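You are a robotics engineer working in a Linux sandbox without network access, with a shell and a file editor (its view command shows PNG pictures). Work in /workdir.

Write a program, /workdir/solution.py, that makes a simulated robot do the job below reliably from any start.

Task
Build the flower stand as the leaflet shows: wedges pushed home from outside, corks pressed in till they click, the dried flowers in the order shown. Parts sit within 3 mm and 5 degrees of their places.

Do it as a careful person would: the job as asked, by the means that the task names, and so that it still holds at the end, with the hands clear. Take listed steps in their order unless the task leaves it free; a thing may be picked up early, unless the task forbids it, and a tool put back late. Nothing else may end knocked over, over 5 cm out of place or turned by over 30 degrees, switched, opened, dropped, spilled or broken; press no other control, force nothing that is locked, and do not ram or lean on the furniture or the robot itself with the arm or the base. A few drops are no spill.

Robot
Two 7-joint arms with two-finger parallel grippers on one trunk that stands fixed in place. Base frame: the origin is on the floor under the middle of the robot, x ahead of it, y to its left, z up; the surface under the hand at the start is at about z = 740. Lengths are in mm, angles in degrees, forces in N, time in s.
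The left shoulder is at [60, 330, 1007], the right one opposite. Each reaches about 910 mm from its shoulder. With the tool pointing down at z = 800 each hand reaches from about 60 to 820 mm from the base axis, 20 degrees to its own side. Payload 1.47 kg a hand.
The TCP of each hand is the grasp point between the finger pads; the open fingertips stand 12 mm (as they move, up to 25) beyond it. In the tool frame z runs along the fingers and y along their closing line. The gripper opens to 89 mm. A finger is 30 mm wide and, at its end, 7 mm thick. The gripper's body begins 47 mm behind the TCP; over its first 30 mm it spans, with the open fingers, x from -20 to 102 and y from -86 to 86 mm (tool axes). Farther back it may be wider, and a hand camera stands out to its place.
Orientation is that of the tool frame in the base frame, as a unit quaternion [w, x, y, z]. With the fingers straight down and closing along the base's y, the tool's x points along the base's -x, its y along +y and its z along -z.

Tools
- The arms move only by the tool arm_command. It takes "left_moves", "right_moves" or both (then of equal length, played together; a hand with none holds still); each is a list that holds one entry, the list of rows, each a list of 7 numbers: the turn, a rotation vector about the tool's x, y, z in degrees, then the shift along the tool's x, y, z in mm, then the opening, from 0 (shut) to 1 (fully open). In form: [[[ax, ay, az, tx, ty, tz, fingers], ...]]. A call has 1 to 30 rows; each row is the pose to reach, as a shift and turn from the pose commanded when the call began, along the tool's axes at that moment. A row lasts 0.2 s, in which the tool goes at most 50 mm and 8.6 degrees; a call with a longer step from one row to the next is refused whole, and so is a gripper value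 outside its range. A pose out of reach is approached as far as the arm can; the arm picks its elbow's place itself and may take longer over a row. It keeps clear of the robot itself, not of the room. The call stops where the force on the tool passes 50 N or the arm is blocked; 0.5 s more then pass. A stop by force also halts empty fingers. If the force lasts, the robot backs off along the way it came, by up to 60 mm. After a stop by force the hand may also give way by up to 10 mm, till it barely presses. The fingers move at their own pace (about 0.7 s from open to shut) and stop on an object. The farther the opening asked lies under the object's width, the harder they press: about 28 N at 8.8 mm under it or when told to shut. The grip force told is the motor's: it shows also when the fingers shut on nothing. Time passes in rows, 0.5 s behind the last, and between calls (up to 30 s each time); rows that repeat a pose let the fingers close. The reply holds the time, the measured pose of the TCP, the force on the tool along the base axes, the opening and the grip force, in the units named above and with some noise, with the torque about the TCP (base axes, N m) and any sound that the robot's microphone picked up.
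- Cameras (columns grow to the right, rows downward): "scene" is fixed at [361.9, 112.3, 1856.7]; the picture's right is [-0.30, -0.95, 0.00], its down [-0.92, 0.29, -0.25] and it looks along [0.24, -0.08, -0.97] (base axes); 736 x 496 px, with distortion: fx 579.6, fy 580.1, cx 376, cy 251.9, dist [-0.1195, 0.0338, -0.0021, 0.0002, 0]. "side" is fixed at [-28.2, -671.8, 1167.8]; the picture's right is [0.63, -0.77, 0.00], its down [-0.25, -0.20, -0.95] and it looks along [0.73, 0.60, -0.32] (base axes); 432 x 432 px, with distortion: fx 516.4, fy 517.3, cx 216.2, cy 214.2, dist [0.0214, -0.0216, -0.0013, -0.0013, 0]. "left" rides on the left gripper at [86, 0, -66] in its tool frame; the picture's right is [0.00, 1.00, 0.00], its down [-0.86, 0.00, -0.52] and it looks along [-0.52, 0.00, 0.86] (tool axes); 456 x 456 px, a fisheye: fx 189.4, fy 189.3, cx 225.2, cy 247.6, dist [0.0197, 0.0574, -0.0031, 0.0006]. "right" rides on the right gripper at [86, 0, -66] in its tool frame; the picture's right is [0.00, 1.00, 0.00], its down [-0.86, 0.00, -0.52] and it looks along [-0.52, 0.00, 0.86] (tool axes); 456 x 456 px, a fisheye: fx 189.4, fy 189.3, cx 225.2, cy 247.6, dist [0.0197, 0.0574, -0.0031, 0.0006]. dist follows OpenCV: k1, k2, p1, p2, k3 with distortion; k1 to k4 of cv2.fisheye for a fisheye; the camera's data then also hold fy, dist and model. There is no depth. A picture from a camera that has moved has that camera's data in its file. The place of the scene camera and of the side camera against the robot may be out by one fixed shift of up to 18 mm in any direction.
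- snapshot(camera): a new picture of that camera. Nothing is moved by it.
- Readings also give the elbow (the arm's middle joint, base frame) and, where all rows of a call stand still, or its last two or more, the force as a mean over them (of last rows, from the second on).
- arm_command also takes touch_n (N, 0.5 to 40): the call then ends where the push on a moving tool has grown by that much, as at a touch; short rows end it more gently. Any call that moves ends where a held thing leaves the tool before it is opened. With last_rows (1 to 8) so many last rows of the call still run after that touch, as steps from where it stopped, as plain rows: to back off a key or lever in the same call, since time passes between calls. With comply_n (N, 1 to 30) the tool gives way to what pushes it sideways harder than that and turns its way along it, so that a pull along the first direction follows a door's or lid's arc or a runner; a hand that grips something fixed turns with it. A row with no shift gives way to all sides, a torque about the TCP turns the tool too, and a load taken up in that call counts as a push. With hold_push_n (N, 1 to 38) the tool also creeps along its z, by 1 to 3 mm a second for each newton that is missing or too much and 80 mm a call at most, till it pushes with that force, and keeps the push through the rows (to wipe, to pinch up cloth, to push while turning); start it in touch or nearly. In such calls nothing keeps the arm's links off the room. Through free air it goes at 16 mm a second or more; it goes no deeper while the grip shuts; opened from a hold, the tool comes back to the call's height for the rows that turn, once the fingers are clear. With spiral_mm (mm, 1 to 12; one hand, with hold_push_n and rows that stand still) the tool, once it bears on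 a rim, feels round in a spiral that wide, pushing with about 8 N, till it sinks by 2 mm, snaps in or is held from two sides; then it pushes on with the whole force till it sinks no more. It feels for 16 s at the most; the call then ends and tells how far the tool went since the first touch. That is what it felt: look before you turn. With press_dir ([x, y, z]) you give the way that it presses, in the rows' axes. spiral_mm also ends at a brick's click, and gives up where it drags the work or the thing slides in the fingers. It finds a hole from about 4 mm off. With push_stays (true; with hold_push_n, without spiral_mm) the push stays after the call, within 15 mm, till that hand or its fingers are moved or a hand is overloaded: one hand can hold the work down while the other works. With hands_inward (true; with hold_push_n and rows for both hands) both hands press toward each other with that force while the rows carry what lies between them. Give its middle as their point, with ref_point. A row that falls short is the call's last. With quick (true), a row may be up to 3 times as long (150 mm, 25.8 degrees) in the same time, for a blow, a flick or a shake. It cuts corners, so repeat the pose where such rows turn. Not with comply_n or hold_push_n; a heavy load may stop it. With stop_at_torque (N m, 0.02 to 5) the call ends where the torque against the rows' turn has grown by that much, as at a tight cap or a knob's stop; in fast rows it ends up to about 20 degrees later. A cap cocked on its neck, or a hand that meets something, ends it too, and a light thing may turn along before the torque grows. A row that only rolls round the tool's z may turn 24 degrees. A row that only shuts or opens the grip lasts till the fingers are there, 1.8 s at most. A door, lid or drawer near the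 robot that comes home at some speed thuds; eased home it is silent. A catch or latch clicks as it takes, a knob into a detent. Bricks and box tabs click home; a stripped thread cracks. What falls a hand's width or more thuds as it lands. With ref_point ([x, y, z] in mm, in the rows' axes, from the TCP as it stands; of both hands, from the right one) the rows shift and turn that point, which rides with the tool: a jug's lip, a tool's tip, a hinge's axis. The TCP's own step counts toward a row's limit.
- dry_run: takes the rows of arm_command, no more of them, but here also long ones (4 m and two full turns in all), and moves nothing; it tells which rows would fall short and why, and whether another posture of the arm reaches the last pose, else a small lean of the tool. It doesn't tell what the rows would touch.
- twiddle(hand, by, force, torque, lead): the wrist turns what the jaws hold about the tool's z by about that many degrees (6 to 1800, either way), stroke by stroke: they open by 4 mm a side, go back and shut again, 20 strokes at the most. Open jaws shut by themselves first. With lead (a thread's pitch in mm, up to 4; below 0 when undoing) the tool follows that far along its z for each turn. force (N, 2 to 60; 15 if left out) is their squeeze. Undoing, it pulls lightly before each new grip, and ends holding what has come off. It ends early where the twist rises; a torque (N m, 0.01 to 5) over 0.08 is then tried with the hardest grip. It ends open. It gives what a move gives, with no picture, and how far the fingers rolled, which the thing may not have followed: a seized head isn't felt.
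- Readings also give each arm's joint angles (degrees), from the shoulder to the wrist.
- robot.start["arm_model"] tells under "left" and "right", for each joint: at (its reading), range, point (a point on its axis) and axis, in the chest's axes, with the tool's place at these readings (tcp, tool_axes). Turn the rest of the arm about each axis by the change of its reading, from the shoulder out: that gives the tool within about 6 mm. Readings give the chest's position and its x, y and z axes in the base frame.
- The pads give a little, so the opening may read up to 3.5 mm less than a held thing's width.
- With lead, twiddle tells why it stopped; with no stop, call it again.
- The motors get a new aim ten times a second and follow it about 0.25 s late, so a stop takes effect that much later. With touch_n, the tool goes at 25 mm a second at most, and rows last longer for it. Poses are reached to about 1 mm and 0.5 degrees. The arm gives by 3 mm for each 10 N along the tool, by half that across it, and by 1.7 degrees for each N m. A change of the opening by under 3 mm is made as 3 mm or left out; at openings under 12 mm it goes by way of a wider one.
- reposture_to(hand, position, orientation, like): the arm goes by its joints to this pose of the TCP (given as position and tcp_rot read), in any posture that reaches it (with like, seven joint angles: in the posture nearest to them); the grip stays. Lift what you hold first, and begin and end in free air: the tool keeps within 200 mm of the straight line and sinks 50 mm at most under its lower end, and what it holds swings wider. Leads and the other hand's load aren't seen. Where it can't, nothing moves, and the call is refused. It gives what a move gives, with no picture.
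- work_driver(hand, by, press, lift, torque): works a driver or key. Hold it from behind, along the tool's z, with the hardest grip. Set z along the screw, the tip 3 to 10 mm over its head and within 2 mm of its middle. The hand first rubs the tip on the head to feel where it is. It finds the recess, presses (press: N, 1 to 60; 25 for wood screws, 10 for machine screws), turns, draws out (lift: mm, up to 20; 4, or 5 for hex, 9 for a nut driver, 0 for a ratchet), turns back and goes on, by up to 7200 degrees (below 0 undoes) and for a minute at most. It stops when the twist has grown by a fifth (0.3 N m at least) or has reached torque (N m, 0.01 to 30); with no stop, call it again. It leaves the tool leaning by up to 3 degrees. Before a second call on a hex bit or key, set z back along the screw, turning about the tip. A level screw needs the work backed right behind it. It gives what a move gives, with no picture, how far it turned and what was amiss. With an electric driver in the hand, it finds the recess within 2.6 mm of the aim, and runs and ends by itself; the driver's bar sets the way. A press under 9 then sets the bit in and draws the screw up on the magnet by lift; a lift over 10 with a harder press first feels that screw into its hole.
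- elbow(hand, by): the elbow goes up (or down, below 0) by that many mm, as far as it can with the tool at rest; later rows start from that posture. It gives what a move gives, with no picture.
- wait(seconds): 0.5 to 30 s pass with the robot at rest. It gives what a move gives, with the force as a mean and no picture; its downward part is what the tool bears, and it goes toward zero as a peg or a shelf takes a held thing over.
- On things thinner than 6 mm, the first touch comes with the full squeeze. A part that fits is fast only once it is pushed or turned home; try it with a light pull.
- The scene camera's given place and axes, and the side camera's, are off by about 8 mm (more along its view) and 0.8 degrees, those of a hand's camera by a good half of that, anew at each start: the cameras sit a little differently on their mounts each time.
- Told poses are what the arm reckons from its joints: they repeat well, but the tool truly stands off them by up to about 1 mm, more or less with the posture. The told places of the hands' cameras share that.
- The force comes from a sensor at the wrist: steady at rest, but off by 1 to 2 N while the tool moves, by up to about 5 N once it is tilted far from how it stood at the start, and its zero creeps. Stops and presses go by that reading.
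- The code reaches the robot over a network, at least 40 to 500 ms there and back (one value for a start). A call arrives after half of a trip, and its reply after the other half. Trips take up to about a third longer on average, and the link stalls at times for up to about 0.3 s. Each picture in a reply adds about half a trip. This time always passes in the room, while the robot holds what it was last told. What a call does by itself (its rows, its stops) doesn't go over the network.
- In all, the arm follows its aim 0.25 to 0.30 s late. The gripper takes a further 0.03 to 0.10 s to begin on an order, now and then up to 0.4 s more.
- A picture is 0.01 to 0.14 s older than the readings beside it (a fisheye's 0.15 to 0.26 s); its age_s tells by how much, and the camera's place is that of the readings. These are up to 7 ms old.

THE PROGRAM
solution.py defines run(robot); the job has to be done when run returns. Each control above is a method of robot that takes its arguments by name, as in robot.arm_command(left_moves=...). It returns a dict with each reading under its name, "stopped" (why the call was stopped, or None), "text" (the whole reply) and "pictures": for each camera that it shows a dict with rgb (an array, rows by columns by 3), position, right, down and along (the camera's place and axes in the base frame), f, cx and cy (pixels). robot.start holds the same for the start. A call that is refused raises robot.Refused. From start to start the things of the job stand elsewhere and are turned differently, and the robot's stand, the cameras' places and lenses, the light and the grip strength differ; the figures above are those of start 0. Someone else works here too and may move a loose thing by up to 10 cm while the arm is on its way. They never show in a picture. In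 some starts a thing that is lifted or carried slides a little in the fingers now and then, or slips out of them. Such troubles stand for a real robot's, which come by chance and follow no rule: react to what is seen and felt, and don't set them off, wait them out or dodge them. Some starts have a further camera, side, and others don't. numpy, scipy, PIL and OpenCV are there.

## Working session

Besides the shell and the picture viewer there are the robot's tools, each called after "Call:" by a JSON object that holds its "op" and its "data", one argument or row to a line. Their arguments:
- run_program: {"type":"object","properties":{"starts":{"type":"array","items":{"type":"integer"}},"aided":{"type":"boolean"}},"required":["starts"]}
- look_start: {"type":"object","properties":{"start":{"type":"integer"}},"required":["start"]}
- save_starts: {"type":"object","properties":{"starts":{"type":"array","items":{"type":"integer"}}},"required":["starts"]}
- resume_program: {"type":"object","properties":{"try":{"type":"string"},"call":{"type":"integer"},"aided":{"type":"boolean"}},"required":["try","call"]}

Start 0 reads:
time: 0.0
left_position: [364.9, 142.0, 1133.0]
left_tcp_rot: [0.0, 0.0, 1.0, 0.0]
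left_wrist_force: [0.0, 0.0, 0.0]
left_wrist_torque: [0.0, 0.0, 0.0]
left_grip_width: 88.8
left_finger_force: 0.1
left_joint angles: [60.2, -23.7, -21.3, 110.8, -8.4, 91.4, -139.6]
left_elbow: [40.0, 403.1, 1295.0]
right_position: [403.6, -226.4, 1106.1]
right_tcp_rot: [0.0, -0.001, 1.0, 0.001]
right_wrist_force: [0.0, 0.0, 0.0]
right_wrist_torque: [0.0, 0.0, 0.0]
right_grip_width: 88.8
right_finger_force: 0.0
right_joint angles: [78.5, -35.5, -42.8, 115.1, -23.2, 92.2, -139.7]
right_elbow: [66.8, -473.0, 1268.0]
chest position: [-0.1, 0.1, 1007.0]
chest axes: [[1.0, 0.0004, 0.0], [-0.0004, 1.0, 0.0], [0.0, 0.0, 1.0]]
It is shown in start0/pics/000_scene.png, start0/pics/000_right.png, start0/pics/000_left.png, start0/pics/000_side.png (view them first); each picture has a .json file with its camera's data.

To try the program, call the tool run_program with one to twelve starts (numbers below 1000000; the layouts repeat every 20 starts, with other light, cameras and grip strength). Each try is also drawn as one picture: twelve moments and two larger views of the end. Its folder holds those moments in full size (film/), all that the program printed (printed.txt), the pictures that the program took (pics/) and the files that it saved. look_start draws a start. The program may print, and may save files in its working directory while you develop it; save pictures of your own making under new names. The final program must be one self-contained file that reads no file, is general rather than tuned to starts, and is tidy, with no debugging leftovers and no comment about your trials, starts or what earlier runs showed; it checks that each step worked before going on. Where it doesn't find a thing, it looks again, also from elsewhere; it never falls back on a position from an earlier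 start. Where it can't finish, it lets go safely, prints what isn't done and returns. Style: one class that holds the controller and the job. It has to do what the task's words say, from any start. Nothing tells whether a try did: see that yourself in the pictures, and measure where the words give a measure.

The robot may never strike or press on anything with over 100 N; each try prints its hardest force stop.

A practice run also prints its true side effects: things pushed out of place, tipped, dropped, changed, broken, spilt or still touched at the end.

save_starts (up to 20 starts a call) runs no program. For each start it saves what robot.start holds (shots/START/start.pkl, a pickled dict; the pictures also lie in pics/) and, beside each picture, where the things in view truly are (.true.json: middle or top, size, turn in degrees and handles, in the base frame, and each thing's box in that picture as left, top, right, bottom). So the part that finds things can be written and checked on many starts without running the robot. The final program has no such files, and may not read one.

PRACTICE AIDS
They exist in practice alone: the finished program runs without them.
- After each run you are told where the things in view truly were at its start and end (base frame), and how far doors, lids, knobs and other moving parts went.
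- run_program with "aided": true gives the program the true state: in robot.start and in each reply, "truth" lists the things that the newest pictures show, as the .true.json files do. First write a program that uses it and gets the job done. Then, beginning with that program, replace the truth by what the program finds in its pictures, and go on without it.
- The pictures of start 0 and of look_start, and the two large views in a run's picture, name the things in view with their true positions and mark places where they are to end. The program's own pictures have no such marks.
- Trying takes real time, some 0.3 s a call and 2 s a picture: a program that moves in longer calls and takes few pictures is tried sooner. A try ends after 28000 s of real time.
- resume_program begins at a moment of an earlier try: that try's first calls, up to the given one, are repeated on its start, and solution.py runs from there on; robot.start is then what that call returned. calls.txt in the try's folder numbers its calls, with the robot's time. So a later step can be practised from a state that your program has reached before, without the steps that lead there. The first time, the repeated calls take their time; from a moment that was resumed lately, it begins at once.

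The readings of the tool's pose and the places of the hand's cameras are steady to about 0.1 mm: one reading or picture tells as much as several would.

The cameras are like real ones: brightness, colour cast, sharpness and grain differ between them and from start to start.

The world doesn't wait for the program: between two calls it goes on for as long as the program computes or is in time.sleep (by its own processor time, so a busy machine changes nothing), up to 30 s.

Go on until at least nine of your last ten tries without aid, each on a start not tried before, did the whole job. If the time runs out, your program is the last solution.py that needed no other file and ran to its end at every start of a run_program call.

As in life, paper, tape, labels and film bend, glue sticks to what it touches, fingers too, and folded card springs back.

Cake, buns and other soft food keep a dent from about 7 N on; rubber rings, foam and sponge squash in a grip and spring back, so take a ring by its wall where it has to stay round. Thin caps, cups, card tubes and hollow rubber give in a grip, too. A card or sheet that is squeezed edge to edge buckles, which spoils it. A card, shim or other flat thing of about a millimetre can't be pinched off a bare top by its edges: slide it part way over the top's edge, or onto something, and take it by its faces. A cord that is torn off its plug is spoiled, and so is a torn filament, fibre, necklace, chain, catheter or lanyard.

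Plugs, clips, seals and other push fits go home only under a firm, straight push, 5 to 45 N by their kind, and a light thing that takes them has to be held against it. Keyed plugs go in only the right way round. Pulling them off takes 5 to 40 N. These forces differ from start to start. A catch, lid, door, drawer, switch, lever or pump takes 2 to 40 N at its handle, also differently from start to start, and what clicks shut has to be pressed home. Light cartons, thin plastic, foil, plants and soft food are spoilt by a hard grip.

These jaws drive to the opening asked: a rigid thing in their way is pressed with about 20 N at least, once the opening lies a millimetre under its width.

```bash
cd /workdir; ls -laR . | head -50; nproc; free -g; python3 -c "import cv2, numpy, scipy; print(cv2.__version__, numpy.__version__, scipy.__version__)"
```

```text
.:
total 16
drwxr-xr-x  4 agent agent 4096 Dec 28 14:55 .
drwxr-xr-x 22 root  root  4096 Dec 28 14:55 ..
drwxr-xr-x  2 agent agent 4096 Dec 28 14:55 pics
drwxr-xr-x  3 agent agent 4096 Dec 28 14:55 start0

./pics:
total 8
drwxr-xr-x 2 agent agent 4096 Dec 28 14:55 .
drwxr-xr-x 4 agent agent 4096 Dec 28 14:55 ..

./start0:
total 12
drwxr-xr-x 3 agent agent 4096 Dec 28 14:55 .
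drwxr-xr-x 4 agent agent 4096 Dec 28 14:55 ..
drwxr-xr-x 2 agent agent 4096 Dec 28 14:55 pics

./start0/pics:
total 1476
drwxr-xr-x 2 agent agent   4096 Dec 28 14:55 .
drwxr-xr-x 3 agent agent   4096 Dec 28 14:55 ..
-rw-r--r-- 1 agent agent    269 Jan  1  1970 000_left.json
-rw-r--r-- 1 agent agent 308754 Jan  1  1970 000_left.png
-rw-r--r-- 1 agent agent    268 Jan  1  1970 000_right.json
-rw-r--r-- 1 agent agent 316296 Jan  1  1970 000_right.png
-rw-r--r-- 1 agent agent    276 Jan  1  1970 000_scene.json
-rw-r--r-- 1 agent agent 579726 Jan  1  1970 000_scene.png
-rw-r--r-- 1 agent agent    276 Jan  1  1970 000_side.json
-rw-r--r-- 1 agent agent 270640 Jan  1  1970 000_side.png
2
               total        used        free      shared  buff/cache   available
Mem:               3           0           3           0           0           3
Swap:              0           0           0
4.12.0 2.3.5 1.16.1
```

View /workdir/start0/pics/000_scene.png

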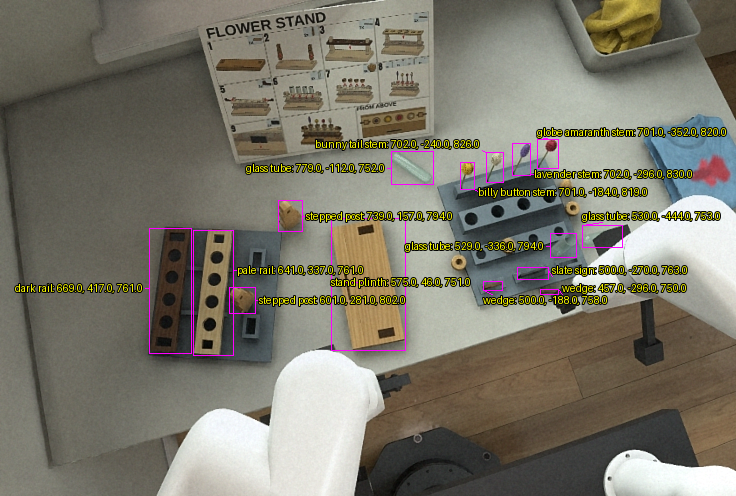

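View /workdir/start0/pics/000_right.png

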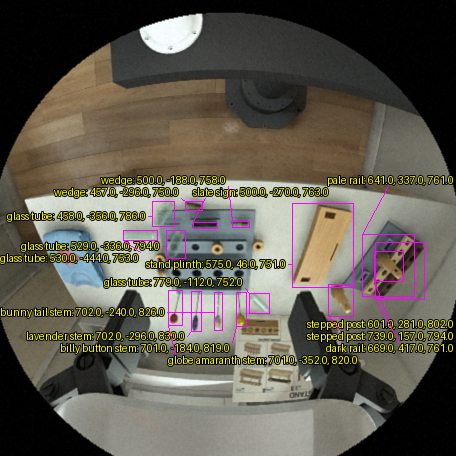

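View /workdir/start0/pics/000_left.png

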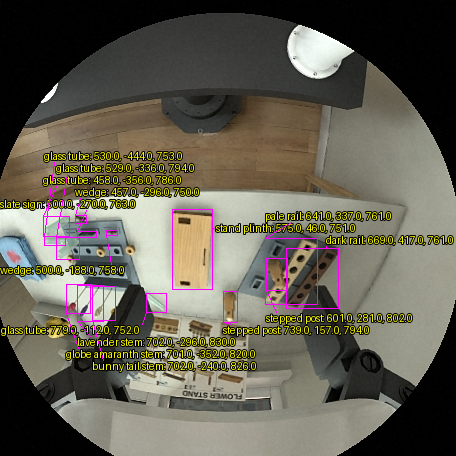

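View /workdir/start0/pics/000_side.png

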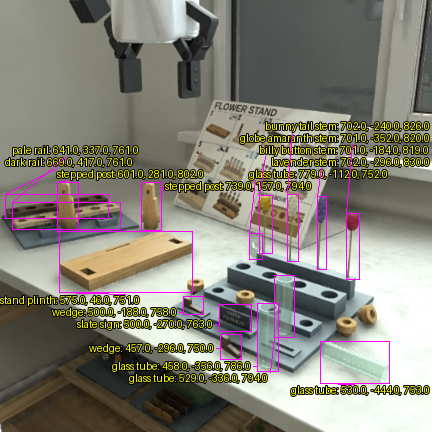

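Call:
{"op": "save_starts", "data": {
  "starts": [0,1,2,3,4,5,6,7,8,9,10,11,12,13,14,15,16,17,18,19]
}}

```text
shots/0: start.pkl, pics/000_scene.true.json, pics/000_right.true.json, pics/000_left.true.json, pics/000_side.true.json
shots/1: start.pkl, pics/000_scene.true.json, pics/000_right.true.json, pics/000_left.true.json, pics/000_side.true.json
shots/2: start.pkl, pics/000_scene.true.json, pics/000_right.true.json, pics/000_left.true.json, pics/000_side.true.json
shots/3: start.pkl, pics/000_scene.true.json, pics/000_right.true.json, pics/000_left.true.json, pics/000_side.true.json
shots/4: start.pkl, pics/000_scene.true.json, pics/000_right.true.json, pics/000_left.true.json, pics/000_side.true.json
shots/5: start.pkl, pics/000_scene.true.json, pics/000_right.true.json, pics/000_left.true.json, pics/000_side.true.json
shots/6: start.pkl, pics/000_scene.true.json, pics/000_right.true.json, pics/000_left.true.json, pics/000_side.true.json
shots/7: start.pkl, pics/000_scene.true.json, pics/000_right.true.json, pics/000_left.true.json, pics/000_side.true.json
shots/8: start.pkl, pics/000_scene.true.json, pics/000_right.true.json, pics/000_left.true.json, pics/000_side.true.json
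shots/9: start.pkl, pics/000_scene.true.json, pics/000_right.true.json, pics/000_left.true.json, pics/000_side.true.json
shots/10: start.pkl, pics/000_scene.true.json, pics/000_right.true.json, pics/000_left.true.json, pics/000_side.true.json
shots/11: start.pkl, pics/000_scene.true.json, pics/000_right.true.json, pics/000_left.true.json, pics/000_side.true.json
shots/12: start.pkl, pics/000_scene.true.json, pics/000_right.true.json, pics/000_left.true.json, pics/000_side.true.json
shots/13: start.pkl, pics/000_scene.true.json, pics/000_right.true.json, pics/000_left.true.json, pics/000_side.true.json
shots/14: start.pkl, pics/000_scene.true.json, pics/000_right.true.json, pics/000_left.true.json, pics/000_side.true.json
shots/15: start.pkl, pics/000_scene.true.json, pics/000_right.true.json, pics/000_left.true.json, pics/000_side.true.json
shots/16: start.pkl, pics/000_scene.true.json, pics/000_right.true.json, pics/000_left.true.json, pics/000_side.true.json
shots/17: start.pkl, pics/000_scene.true.json, pics/000_right.true.json, pics/000_left.true.json, pics/000_side.true.json
shots/18: start.pkl, pics/000_scene.true.json, pics/000_right.true.json, pics/000_left.true.json, pics/000_side.true.json
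shots/19: start.pkl, pics/000_scene.true.json, pics/000_right.true.json, pics/000_left.true.json, pics/000_side.true.json
```

```bash
cd /workdir; cat start0/pics/*.json; ls shots shots/0 shots/0/pics
```

```text
{"position": [279.5, 142.1, 1199.7], "right": [-0.0024, 1.0, 0.0014], "down": [0.8557, 0.0013, 0.5175], "along": [0.5175, 0.0025, -0.8557], "f": 189.4, "cx": 225.2, "cy": 247.6, "fy": 189.3, "dist": [0.0197, 0.0574, -0.0031, 0.0006], "model": "fisheye", "age_s": 0.184}{"position": [316.8, -228.1, 1171.5], "right": [-0.0039, 1.0, 0.0033], "down": [0.855, 0.0016, 0.5186], "along": [0.5186, 0.0048, -0.855], "f": 189.4, "cx": 225.2, "cy": 247.6, "fy": 189.3, "dist": [0.0197, 0.0574, -0.0031, 0.0006], "model": "fisheye", "age_s": 0.243}{"position": [361.9, 112.3, 1856.7], "right": [-0.2981, -0.9545, 0.0], "down": [-0.9233, 0.2883, -0.2539], "along": [0.2423, -0.0757, -0.9672], "f": 579.6, "cx": 376.0, "cy": 251.9, "fy": 580.1, "dist": [-0.1195, 0.0338, -0.0021, 0.0002, 0], "model": "radial", "age_s": 0.043}{"position": [-28.2, -671.8, 1167.8], "right": [0.6335, -0.7738, 0.0], "down": [-0.2492, -0.204, -0.9467], "along": [0.7325, 0.5997, -0.3221], "f": 516.4, "cx": 216.2, "cy": 214.2, "fy": 517.3, "dist": [0.0214, -0.0216, -0.0013, -0.0013, 0], "model": "radial", "age_s": 0.019}shots:
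0
1
10
11
12
13
14
15
16
17
18
19
2
3
4
5
6
7
8
9

shots/0:
pics
start.pkl

shots/0/pics:
000_left.json
000_left.png
000_left.true.json
000_right.json
000_right.png
000_right.true.json
000_scene.json
000_scene.png
000_scene.true.json
000_side.json
000_side.png
000_side.true.json
```

```bash
cd /workdir; cat shots/0/pics/000_scene.true.json; echo; cat shots/0/pics/000_side.true.json; echo; python3 -c "
import pickle
d=pickle.load(open('shots/0/start.pkl','rb'))
for k,v in d.items():
    if k=='pictures':
        for c,p in v.items(): print(c,{a:(b if a!='rgb' else b.shape) for a,b in p.items()})
    else: print(k,':',v)
"
```

```text
{"time_s": 0.0, "things": [{"name": "stand plinth", "centre": [575.0, 46.0, 751.0], "size": [244.0, 100.0, 22.0], "yaw": 174.0, "tilt": 0, "foot_top_z": [740.0, 762.0], "box": [331, 218, 405, 350]}, {"name": "slate sign", "centre": [500.0, -270.0, 763.0], "size": [56.0, 4.0, 30.0], "yaw": -90.0, "tilt": 0, "foot_top_z": [748.0, 778.0], "box": [517, 267, 548, 279]}, {"name": "stepped post", "centre": [601.0, 281.0, 802.0], "size": [16.0, 42.0, 108.0], "yaw": -136.0, "tilt": 0, "foot_top_z": [748.0, 856.0], "box": [229, 287, 255, 313]}, {"name": "stepped post", "centre": [739.0, 157.0, 794.0], "size": [16.0, 42.0, 108.0], "yaw": -156.0, "tilt": 0, "foot_top_z": [740.0, 848.0], "box": [278, 200, 302, 231]}, {"name": "dark rail", "centre": [669.0, 417.0, 761.0], "size": [244.0, 48.0, 10.0], "yaw": -19.0, "tilt": 0, "foot_top_z": [756.0, 766.0], "box": [149, 228, 191, 353]}, {"name": "pale rail", "centre": [641.0, 337.0, 761.0], "size": [244.0, 48.0, 10.0], "yaw": -19.0, "tilt": 0, "foot_top_z": [756.0, 766.0], "box": [193, 230, 233, 355]}, {"name": "wedge", "centre": [500.0, -188.0, 758.0], "size": [38.0, 6.0, 20.0], "yaw": 90.0, "tilt": 0, "foot_top_z":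 [748.0, 768.0], "box": [483, 281, 502, 290]}, {"name": "wedge", "centre": [457.0, -296.0, 750.0], "size": [38.0, 6.0, 20.0], "yaw": 78.0, "tilt": 0, "foot_top_z": [740.0, 760.0], "box": [540, 289, 558, 294]}, {"name": "glass tube", "centre": [779.0, -112.0, 752.0], "size": [25.0, 25.0, 92.0], "yaw": 127.0, "tilt": 90, "foot_top_z": [734.0, 770.0], "box": [391, 151, 433, 184]}, {"name": "glass tube", "centre": [458.0, -356.0, 786.0], "size": [25.0, 25.0, 92.0], "yaw": 140.0, "tilt": 0, "foot_top_z": [740.0, 832.0]}, {"name": "glass tube", "centre": [529.0, -336.0, 794.0], "size": [25.0, 25.0, 92.0], "yaw": 39.0, "tilt": 0, "foot_top_z": [748.0, 840.0], "box": [550, 233, 576, 257]}, {"name": "glass tube", "centre": [530.0, -444.0, 753.0], "size": [25.0, 25.0, 92.0], "yaw": 178.0, "tilt": 90, "foot_top_z": [739.0, 766.0], "box": [582, 225, 622, 247]}, {"name": "lavender stem", "centre": [702.0, -296.0, 830.0], "size": [15.0, 14.0, 164.0], "yaw": -90.0, "tilt": 1, "foot_top_z": [748.0, 912.0], "box": [512, 143, 530, 175]}, {"name": "billy button stem", "centre": [701.0, -184.0, 819.0], "size": [24.0, 23.0, 143.0], "yaw": -90.0, "tilt": 1, "foot_top_z": [748.0, 891.0], "box": [460, 162, 474, 189]}, {"name": "globe amaranth stem", "centre": [701.0, -352.0, 820.0], "size": [21.0, 20.0, 144.0], "yaw": -90.0, "tilt": 1, "foot_top_z": [748.0, 892.0], "box": [537, 139, 558, 168]}, {"name": "bunny tail stem", "centre": [702.0, -240.0, 826.0], "size": [20.0, 19.0, 156.0], "yaw": -90.0, "tilt": 1, "foot_top_z": [748.0, 904.0], "box": [486, 152, 503, 182]}]}
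{"time_s": 0.0, "things": [{"name": "stand plinth", "centre": [575.0, 46.0, 751.0], "size": [244.0, 100.0, 22.0], "yaw": 174.0, "tilt": 0, "foot_top_z": [740.0, 762.0], "box": [59, 231, 192, 292]}, {"name": "slate sign", "centre": [500.0, -270.0, 763.0], "size": [56.0, 4.0, 30.0], "yaw": -90.0, "tilt": 0, "foot_top_z": [748.0, 778.0], "box": [219, 304, 251, 331]}, {"name": "stepped post", "centre": [601.0, 281.0, 802.0], "size": [16.0, 42.0, 108.0], "yaw": -136.0, "tilt": 0, "foot_top_z": [748.0, 856.0], "box": [57, 182, 78, 231]}, {"name": "stepped post", "centre": [739.0, 157.0, 794.0], "size": [16.0, 42.0, 108.0], "yaw": -156.0, "tilt": 0, "foot_top_z": [740.0, 848.0], "box": [141, 182, 161, 230]}, {"name": "dark rail", "centre": [669.0, 417.0, 761.0], "size": [244.0, 48.0, 10.0], "yaw": -19.0, "tilt": 0, "foot_top_z": [756.0, 766.0], "box": [5, 194, 108, 218]}, {"name": "pale rail", "centre": [641.0, 337.0, 761.0], "size": [244.0, 48.0, 10.0], "yaw": -19.0, "tilt": 0, "foot_top_z": [756.0, 766.0], "box": [12, 202, 120, 229]}, {"name": "wedge", "centre": [500.0, -188.0, 758.0], "size": [38.0, 6.0, 20.0], "yaw": 90.0, "tilt": 0, "foot_top_z": [748.0, 768.0], "box": [183, 296, 203, 314]}, {"name": "wedge", "centre": [457.0, -296.0, 750.0], "size": [38.0, 6.0, 20.0], "yaw": 78.0, "tilt": 0, "foot_top_z": [740.0, 760.0], "box": [220, 334, 241, 359]}, {"name": "glass tube", "centre": [779.0, -112.0, 752.0], "size": [25.0, 25.0, 92.0], "yaw": 127.0, "tilt": 90, "foot_top_z": [734.0, 770.0], "box": [249, 233, 262, 259]}, {"name": "glass tube", "centre": [458.0, -356.0, 786.0], "size": [25.0, 25.0, 92.0], "yaw": 140.0, "tilt": 0, "foot_top_z": [740.0, 832.0], "box": [257, 303, 278, 371]}, {"name": "glass tube", "centre": [529.0, -336.0, 794.0], "size": [25.0, 25.0, 92.0], "yaw":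 39.0, "tilt": 0, "foot_top_z": [748.0, 840.0], "box": [274, 275, 294, 337]}, {"name": "glass tube", "centre": [530.0, -444.0, 753.0], "size": [25.0, 25.0, 92.0], "yaw": 178.0, "tilt": 90, "foot_top_z": [739.0, 766.0], "box": [320, 341, 389, 383]}, {"name": "lavender stem", "centre": [702.0, -296.0, 830.0], "size": [15.0, 14.0, 164.0], "yaw": -90.0, "tilt": 1, "foot_top_z": [748.0, 912.0], "box": [317, 196, 326, 269]}, {"name": "billy button stem", "centre": [701.0, -184.0, 819.0], "size": [24.0, 23.0, 143.0], "yaw": -90.0, "tilt": 1, "foot_top_z": [748.0, 891.0], "box": [259, 195, 272, 253]}, {"name": "globe amaranth stem", "centre": [701.0, -352.0, 820.0], "size": [21.0, 20.0, 144.0], "yaw": -90.0, "tilt": 1, "foot_top_z": [748.0, 892.0], "box": [346, 213, 359, 279]}, {"name": "bunny tail stem", "centre": [702.0, -240.0, 826.0], "size": [20.0, 19.0, 156.0], "yaw": -90.0, "tilt": 1, "foot_top_z": [748.0, 904.0], "box": [287, 194, 298, 261]}]}
stopped : None
text : time: 0.0
left_position: [364.9, 142.0, 1133.0]
left_tcp_rot: [0.0, 0.0, 1.0, 0.0]
left_wrist_force: [0.0, 0.0, 0.0]
left_wrist_torque: [0.0, 0.0, 0.0]
left_grip_width: 88.8
left_finger_force: 0.1
left_joint angles: [60.2, -23.7, -21.3, 110.8, -8.4, 91.4, -139.6]
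left_elbow: [40.0, 403.1, 1295.0]
right_position: [403.6, -226.4, 1106.1]
right_tcp_rot: [0.0, -0.001, 1.0, 0.001]
right_wrist_force: [0.0, 0.0, 0.0]
right_wrist_torque: [0.0, 0.0, 0.0]
right_grip_width: 88.8
right_finger_force: 0.0
right_joint angles: [78.5, -35.5, -42.8, 115.1, -23.2, 92.2, -139.7]
right_elbow: [66.8, -473.0, 1268.0]
chest position: [-0.1, 0.1, 1007.0]
chest axes: [[1.0, 0.0004, 0.0], [-0.0004, 1.0, 0.0], [0.0, 0.0, 1.0]]
time : 0.0
left_position : [364.9, 142.0, 1133.0]
left_tcp_rot : [0.0, 0.0, 1.0, 0.0]
left_wrist_force : [0.0, 0.0, 0.0]
left_wrist_torque : [0.0, 0.0, 0.0]
left_grip_width : 88.8
left_finger_force : 0.1
left_joint angles : [60.2, -23.7, -21.3, 110.8, -8.4, 91.4, -139.6]
left_elbow : [40.0, 403.1, 1295.0]
right_position : [403.6, -226.4, 1106.1]
right_tcp_rot : [0.0, -0.001, 1.0, 0.001]
right_wrist_force : [0.0, 0.0, 0.0]
right_wrist_torque : [0.0, 0.0, 0.0]
right_grip_width : 88.8
right_finger_force : 0.0
right_joint angles : [78.5, -35.5, -42.8, 115.1, -23.2, 92.2, -139.7]
right_elbow : [66.8, -473.0, 1268.0]
chest position : [-0.1, 0.1, 1007.0]
chest axes : [[1.0, 0.0004, 0.0], [-0.0004, 1.0, 0.0], [0.0, 0.0, 1.0]]
scene {'position': array([ 361.9,  112.3, 1856.7]), 'right': array([-0.2981, -0.9545,  0.    ]), 'down': array([-0.9233,  0.2883, -0.2539]), 'along': array([ 0.2423, -0.0757, -0.9672]), 'f': 579.6, 'cx': 376.0, 'cy': 251.9, 'fy': 580.1, 'dist': array([-0.1195,  0.0338, -0.0021,  0.0002,  0.    ]), 'model': 'radial', 'age_s': 0.043, 'rgb': (496, 736, 3)}
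right {'position': array([ 316.8, -228.1, 1171.5]), 'right': array([-0.0039,  1.    ,  0.0033]), 'down': array([0.855 , 0.0016, 0.5186]), 'along': array([ 0.5186,  0.0048, -0.855 ]), 'f': 189.4, 'cx': 225.2, 'cy': 247.6, 'fy': 189.3, 'dist': array([ 0.0197,  0.0574, -0.0031,  0.0006]), 'model': 'fisheye', 'age_s': 0.243, 'rgb': (456, 456, 3)}
left {'position': array([ 279.5,  142.1, 1199.7]), 'right': array([-0.0024,  1.    ,  0.0014]), 'down': array([0.8557, 0.0013, 0.5175]), 'along': array([ 0.5175,  0.0025, -0.8557]), 'f': 189.4, 'cx': 225.2, 'cy': 247.6, 'fy': 189.3, 'dist': array([ 0.0197,  0.0574, -0.0031,  0.0006]), 'model': 'fisheye', 'age_s': 0.184, 'rgb': (456, 456, 3)}
side {'position': array([ -28.2, -671.8, 1167.8]), 'right': array([ 0.6335, -0.7738,  0.    ]), 'down': array([-0.2492, -0.204 , -0.9467]), 'along': array([ 0.7325,  0.5997, -0.3221]), 'f': 516.4, 'cx': 216.2, 'cy': 214.2, 'fy': 517.3, 'dist': array([ 0.0214, -0.0216, -0.0013, -0.0013,  0.    ]), 'model': 'radial', 'age_s': 0.019, 'rgb': (432, 432, 3)}
arm_model : {'left': {'at': [60.2, -23.68, -21.32, 110.83, -8.4, 91.44, -139.64], 'range': [[-175.0, 175.0], [-116.0, 118.0], [-175.0, 175.0], [-3.0, 181.0], [-175.0, 175.0], [-95.0, 178.0], [-175.0, 175.0]], 'point': [[60.0, 330.0, 0.0], [60.0, 330.0, 0.0], [1.5, 432.1, 268.3], [40.3, 402.7, 288.0], [307.3, 191.0, 372.9], [307.3, 191.0, 372.9], [365.1, 141.8, 275.8]], 'axis': [[0.0, 0.0, -1.0], [0.8677, 0.497, 0.0], [0.1996, -0.3486, -0.9158], [0.6429, 0.7519, -0.146], [-0.7621, 0.647, -0.0241], [0.6472, 0.7623, 0.0], [0.0007, -0.0006, 1.0]], 'slides': [False, False, False, False, False, False, False], 'tcp': [365.0, 141.9, 126.0], 'tool_axes': [[-1.0, -0.0005, 0.0007], [-0.0005, 1.0, 0.0006], [-0.0007, 0.0006, -1.0]]}, 'right': {'at': [78.46, -35.49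, -42.84, 115.11, -23.2, 92.19, -139.67], 'range': [[-175.0, 175.0], [-116.0, 118.0], [-175.0, 175.0], [-3.0, 181.0], [-175.0, 175.0], [-95.0, 178.0], [-175.0, 175.0]], 'point': [[60.0, -330.0, 0.0], [60.0, -330.0, 0.0], [26.0, -496.7, 238.6], [67.2, -473.1, 260.9], [345.4, -276.3, 345.8], [345.4, -276.3, 345.8], [403.3, -226.8, 248.9]], 'axis': [[0.0, 0.0, 1.0], [-0.9798, 0.2, 0.0], [-0.1161, -0.5688, 0.8142], [-0.6077, 0.6891, 0.3947], [0.7606, 0.6479, 0.04], [-0.6485, 0.7612, 0.0012], [0.0006, 0.0021, -1.0]], 'slides': [False, False, False, False, False, False, False], 'tcp': [403.4, -226.5, 99.1], 'tool_axes': [[-1.0, -0.0017, -0.0006], [-0.0017, 1.0, 0.0021], [0.0006, 0.0021, -1.0]]}}
```

```bash
cd /workdir; mkdir -p tmp; cat > mont.py <<'E'
import sys, cv2, numpy as np
def montage(files, cols, scale=1.0, out='tmp/m.png', crop=None):
    ims=[]
    for f in files:
        im=cv2.imread(f)
        if im is None: continue
        if crop: im=im[crop[1]:crop[3],crop[0]:crop[2]]
        im=cv2.resize(im,None,fx=scale,fy=scale,interpolation=cv2.INTER_CUBIC if scale>1 else cv2.INTER_AREA)
        cv2.putText(im,'/'.join(f.split('/')[-3::2]),(4,14),0,0.45,(0,0,255),1)
        ims.append(im)
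    h=max(i.shape[0] for i in ims); w=max(i.shape[1] for i in ims)
    rows=(len(ims)+cols-1)//cols
    M=np.zeros((rows*h,cols*w,3),np.uint8)
    for k,i in enumerate(ims):
        M[k//cols*h:k//cols*h+i.shape[0],k%cols*w:k%cols*w+i.shape[1]]=i
    cv2.imwrite(out,M)
if __name__=='__main__':
    montage(sys.argv[4:],int(sys.argv[2]),float(sys.argv[3]),sys.argv[1])
E
python3 mont.py tmp/a.png 1 2.4 shots/0/pics/000_scene.png; python3 mont.py tmp/b.png 1 3.4 shots/0/pics/000_side.png
```

```text
(no output)
```

View /workdir/tmp/a.png

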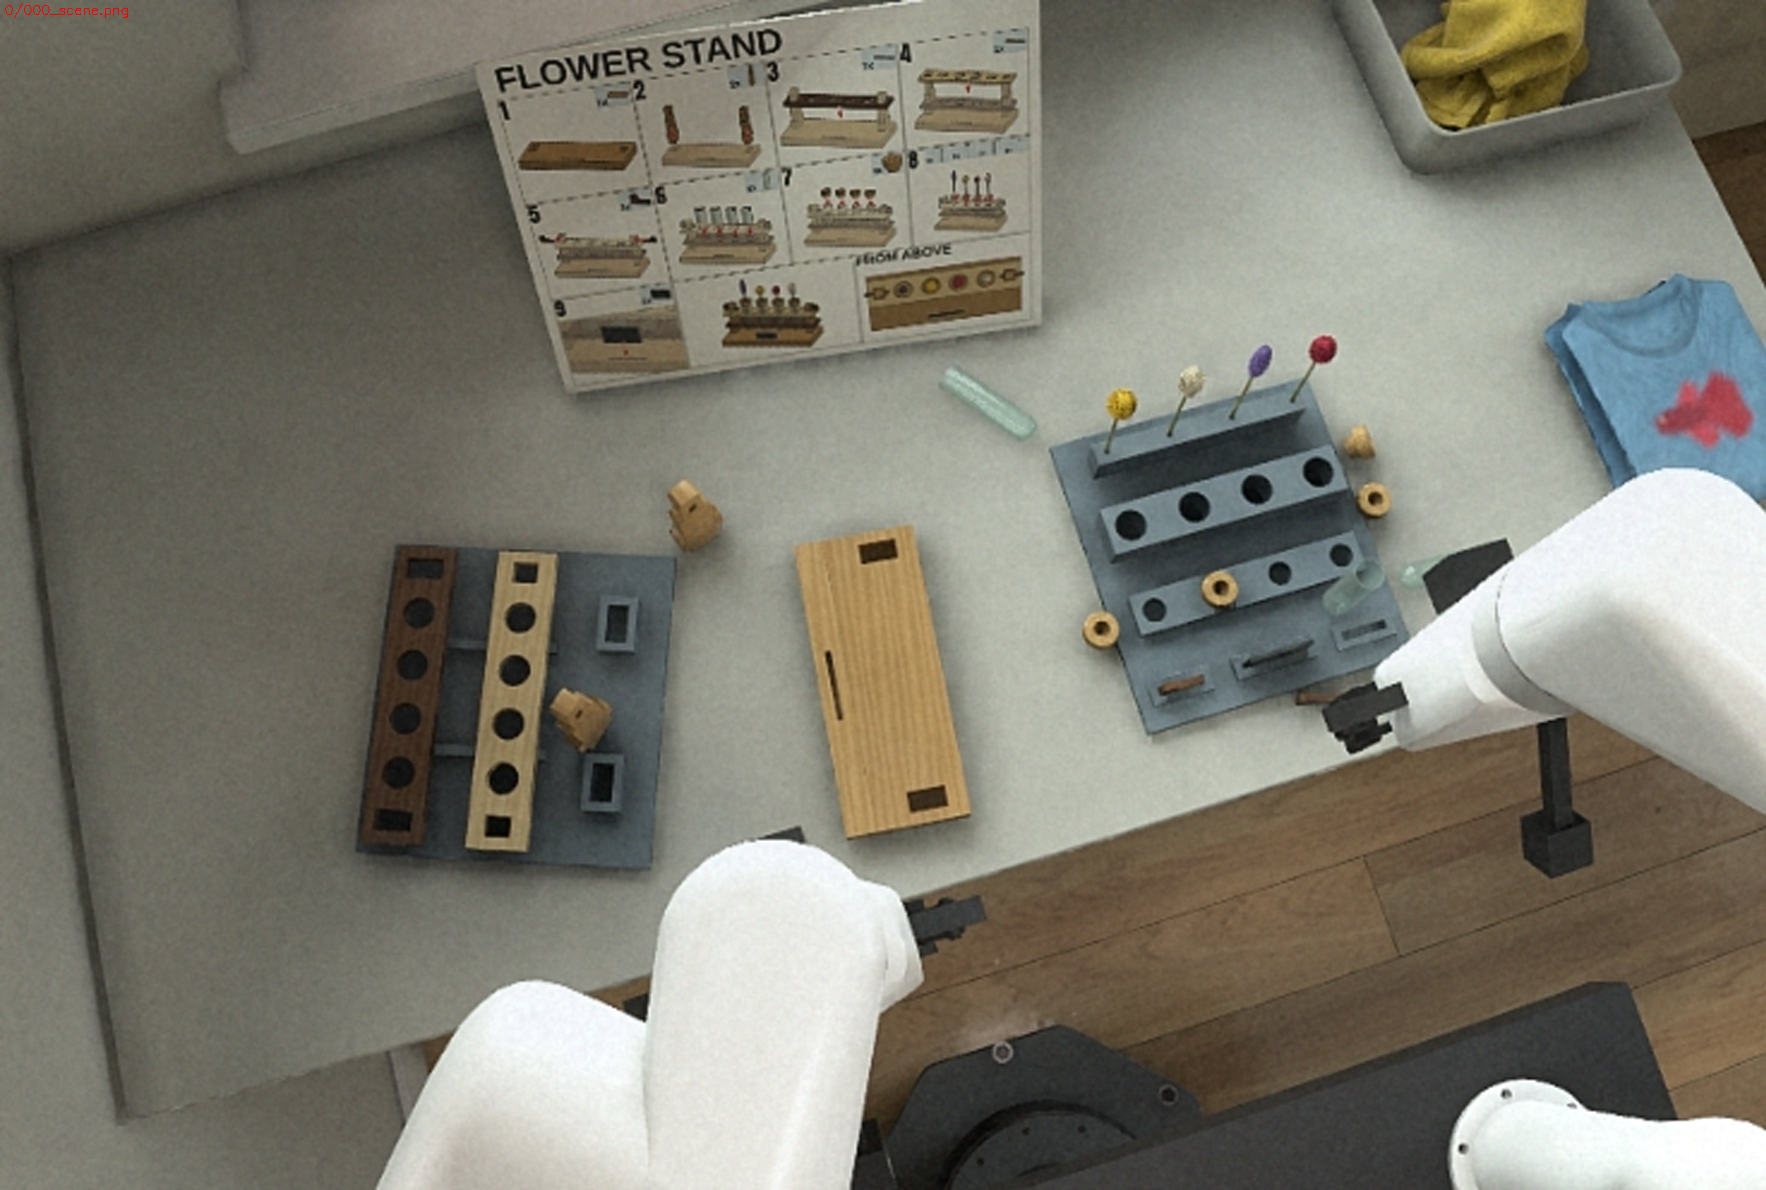

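View /workdir/tmp/b.png

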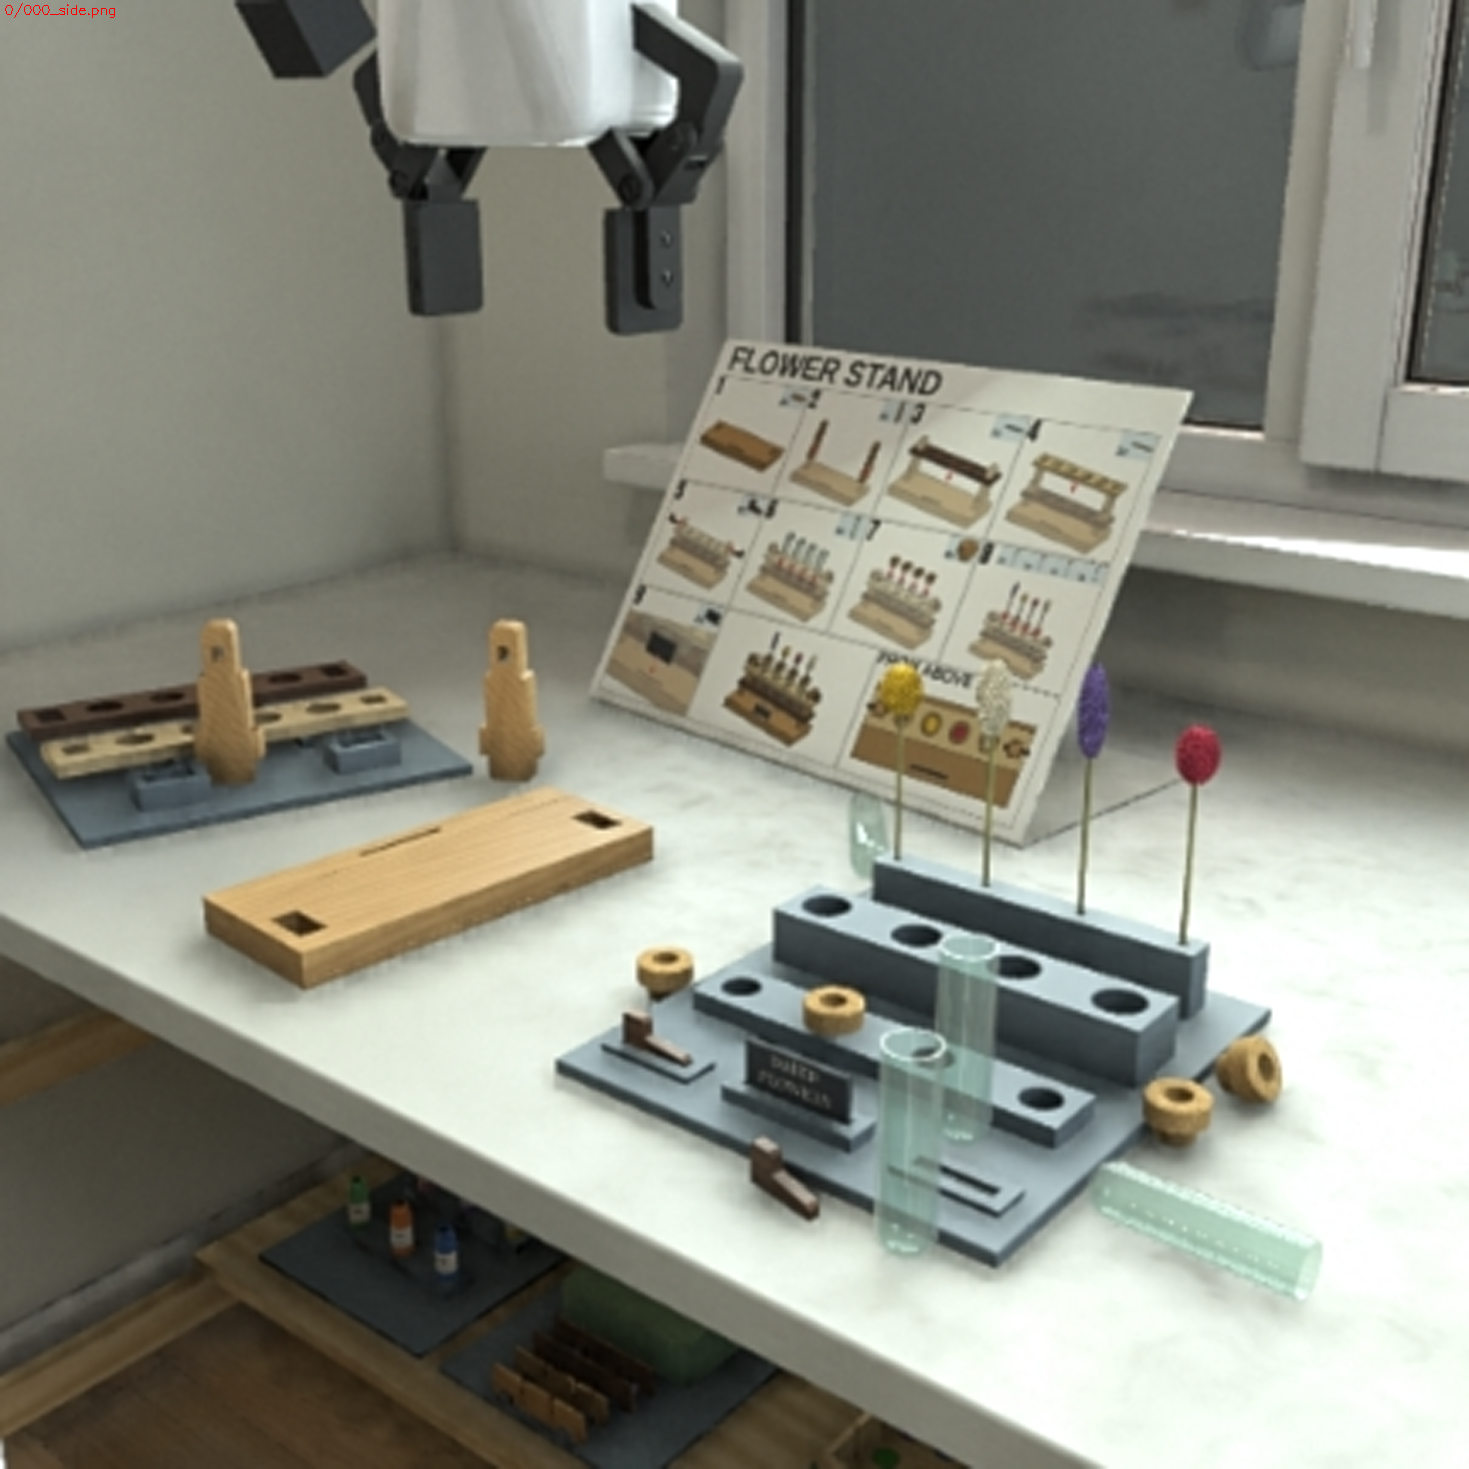

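```bash
cd /workdir; python3 mont.py tmp/a.png 2 1.3 shots/{1,2,3,4,5,6}/pics/000_scene.png; python3 mont.py tmp/b.png 2 1.3 shots/{7,8,9,10,11,12}/pics/000_scene.png; python3 mont.py tmp/c.png 2 1.3 shots/{13,14,15,16,17,18,19}/pics/000_scene.png
```

```text
(no output)
```

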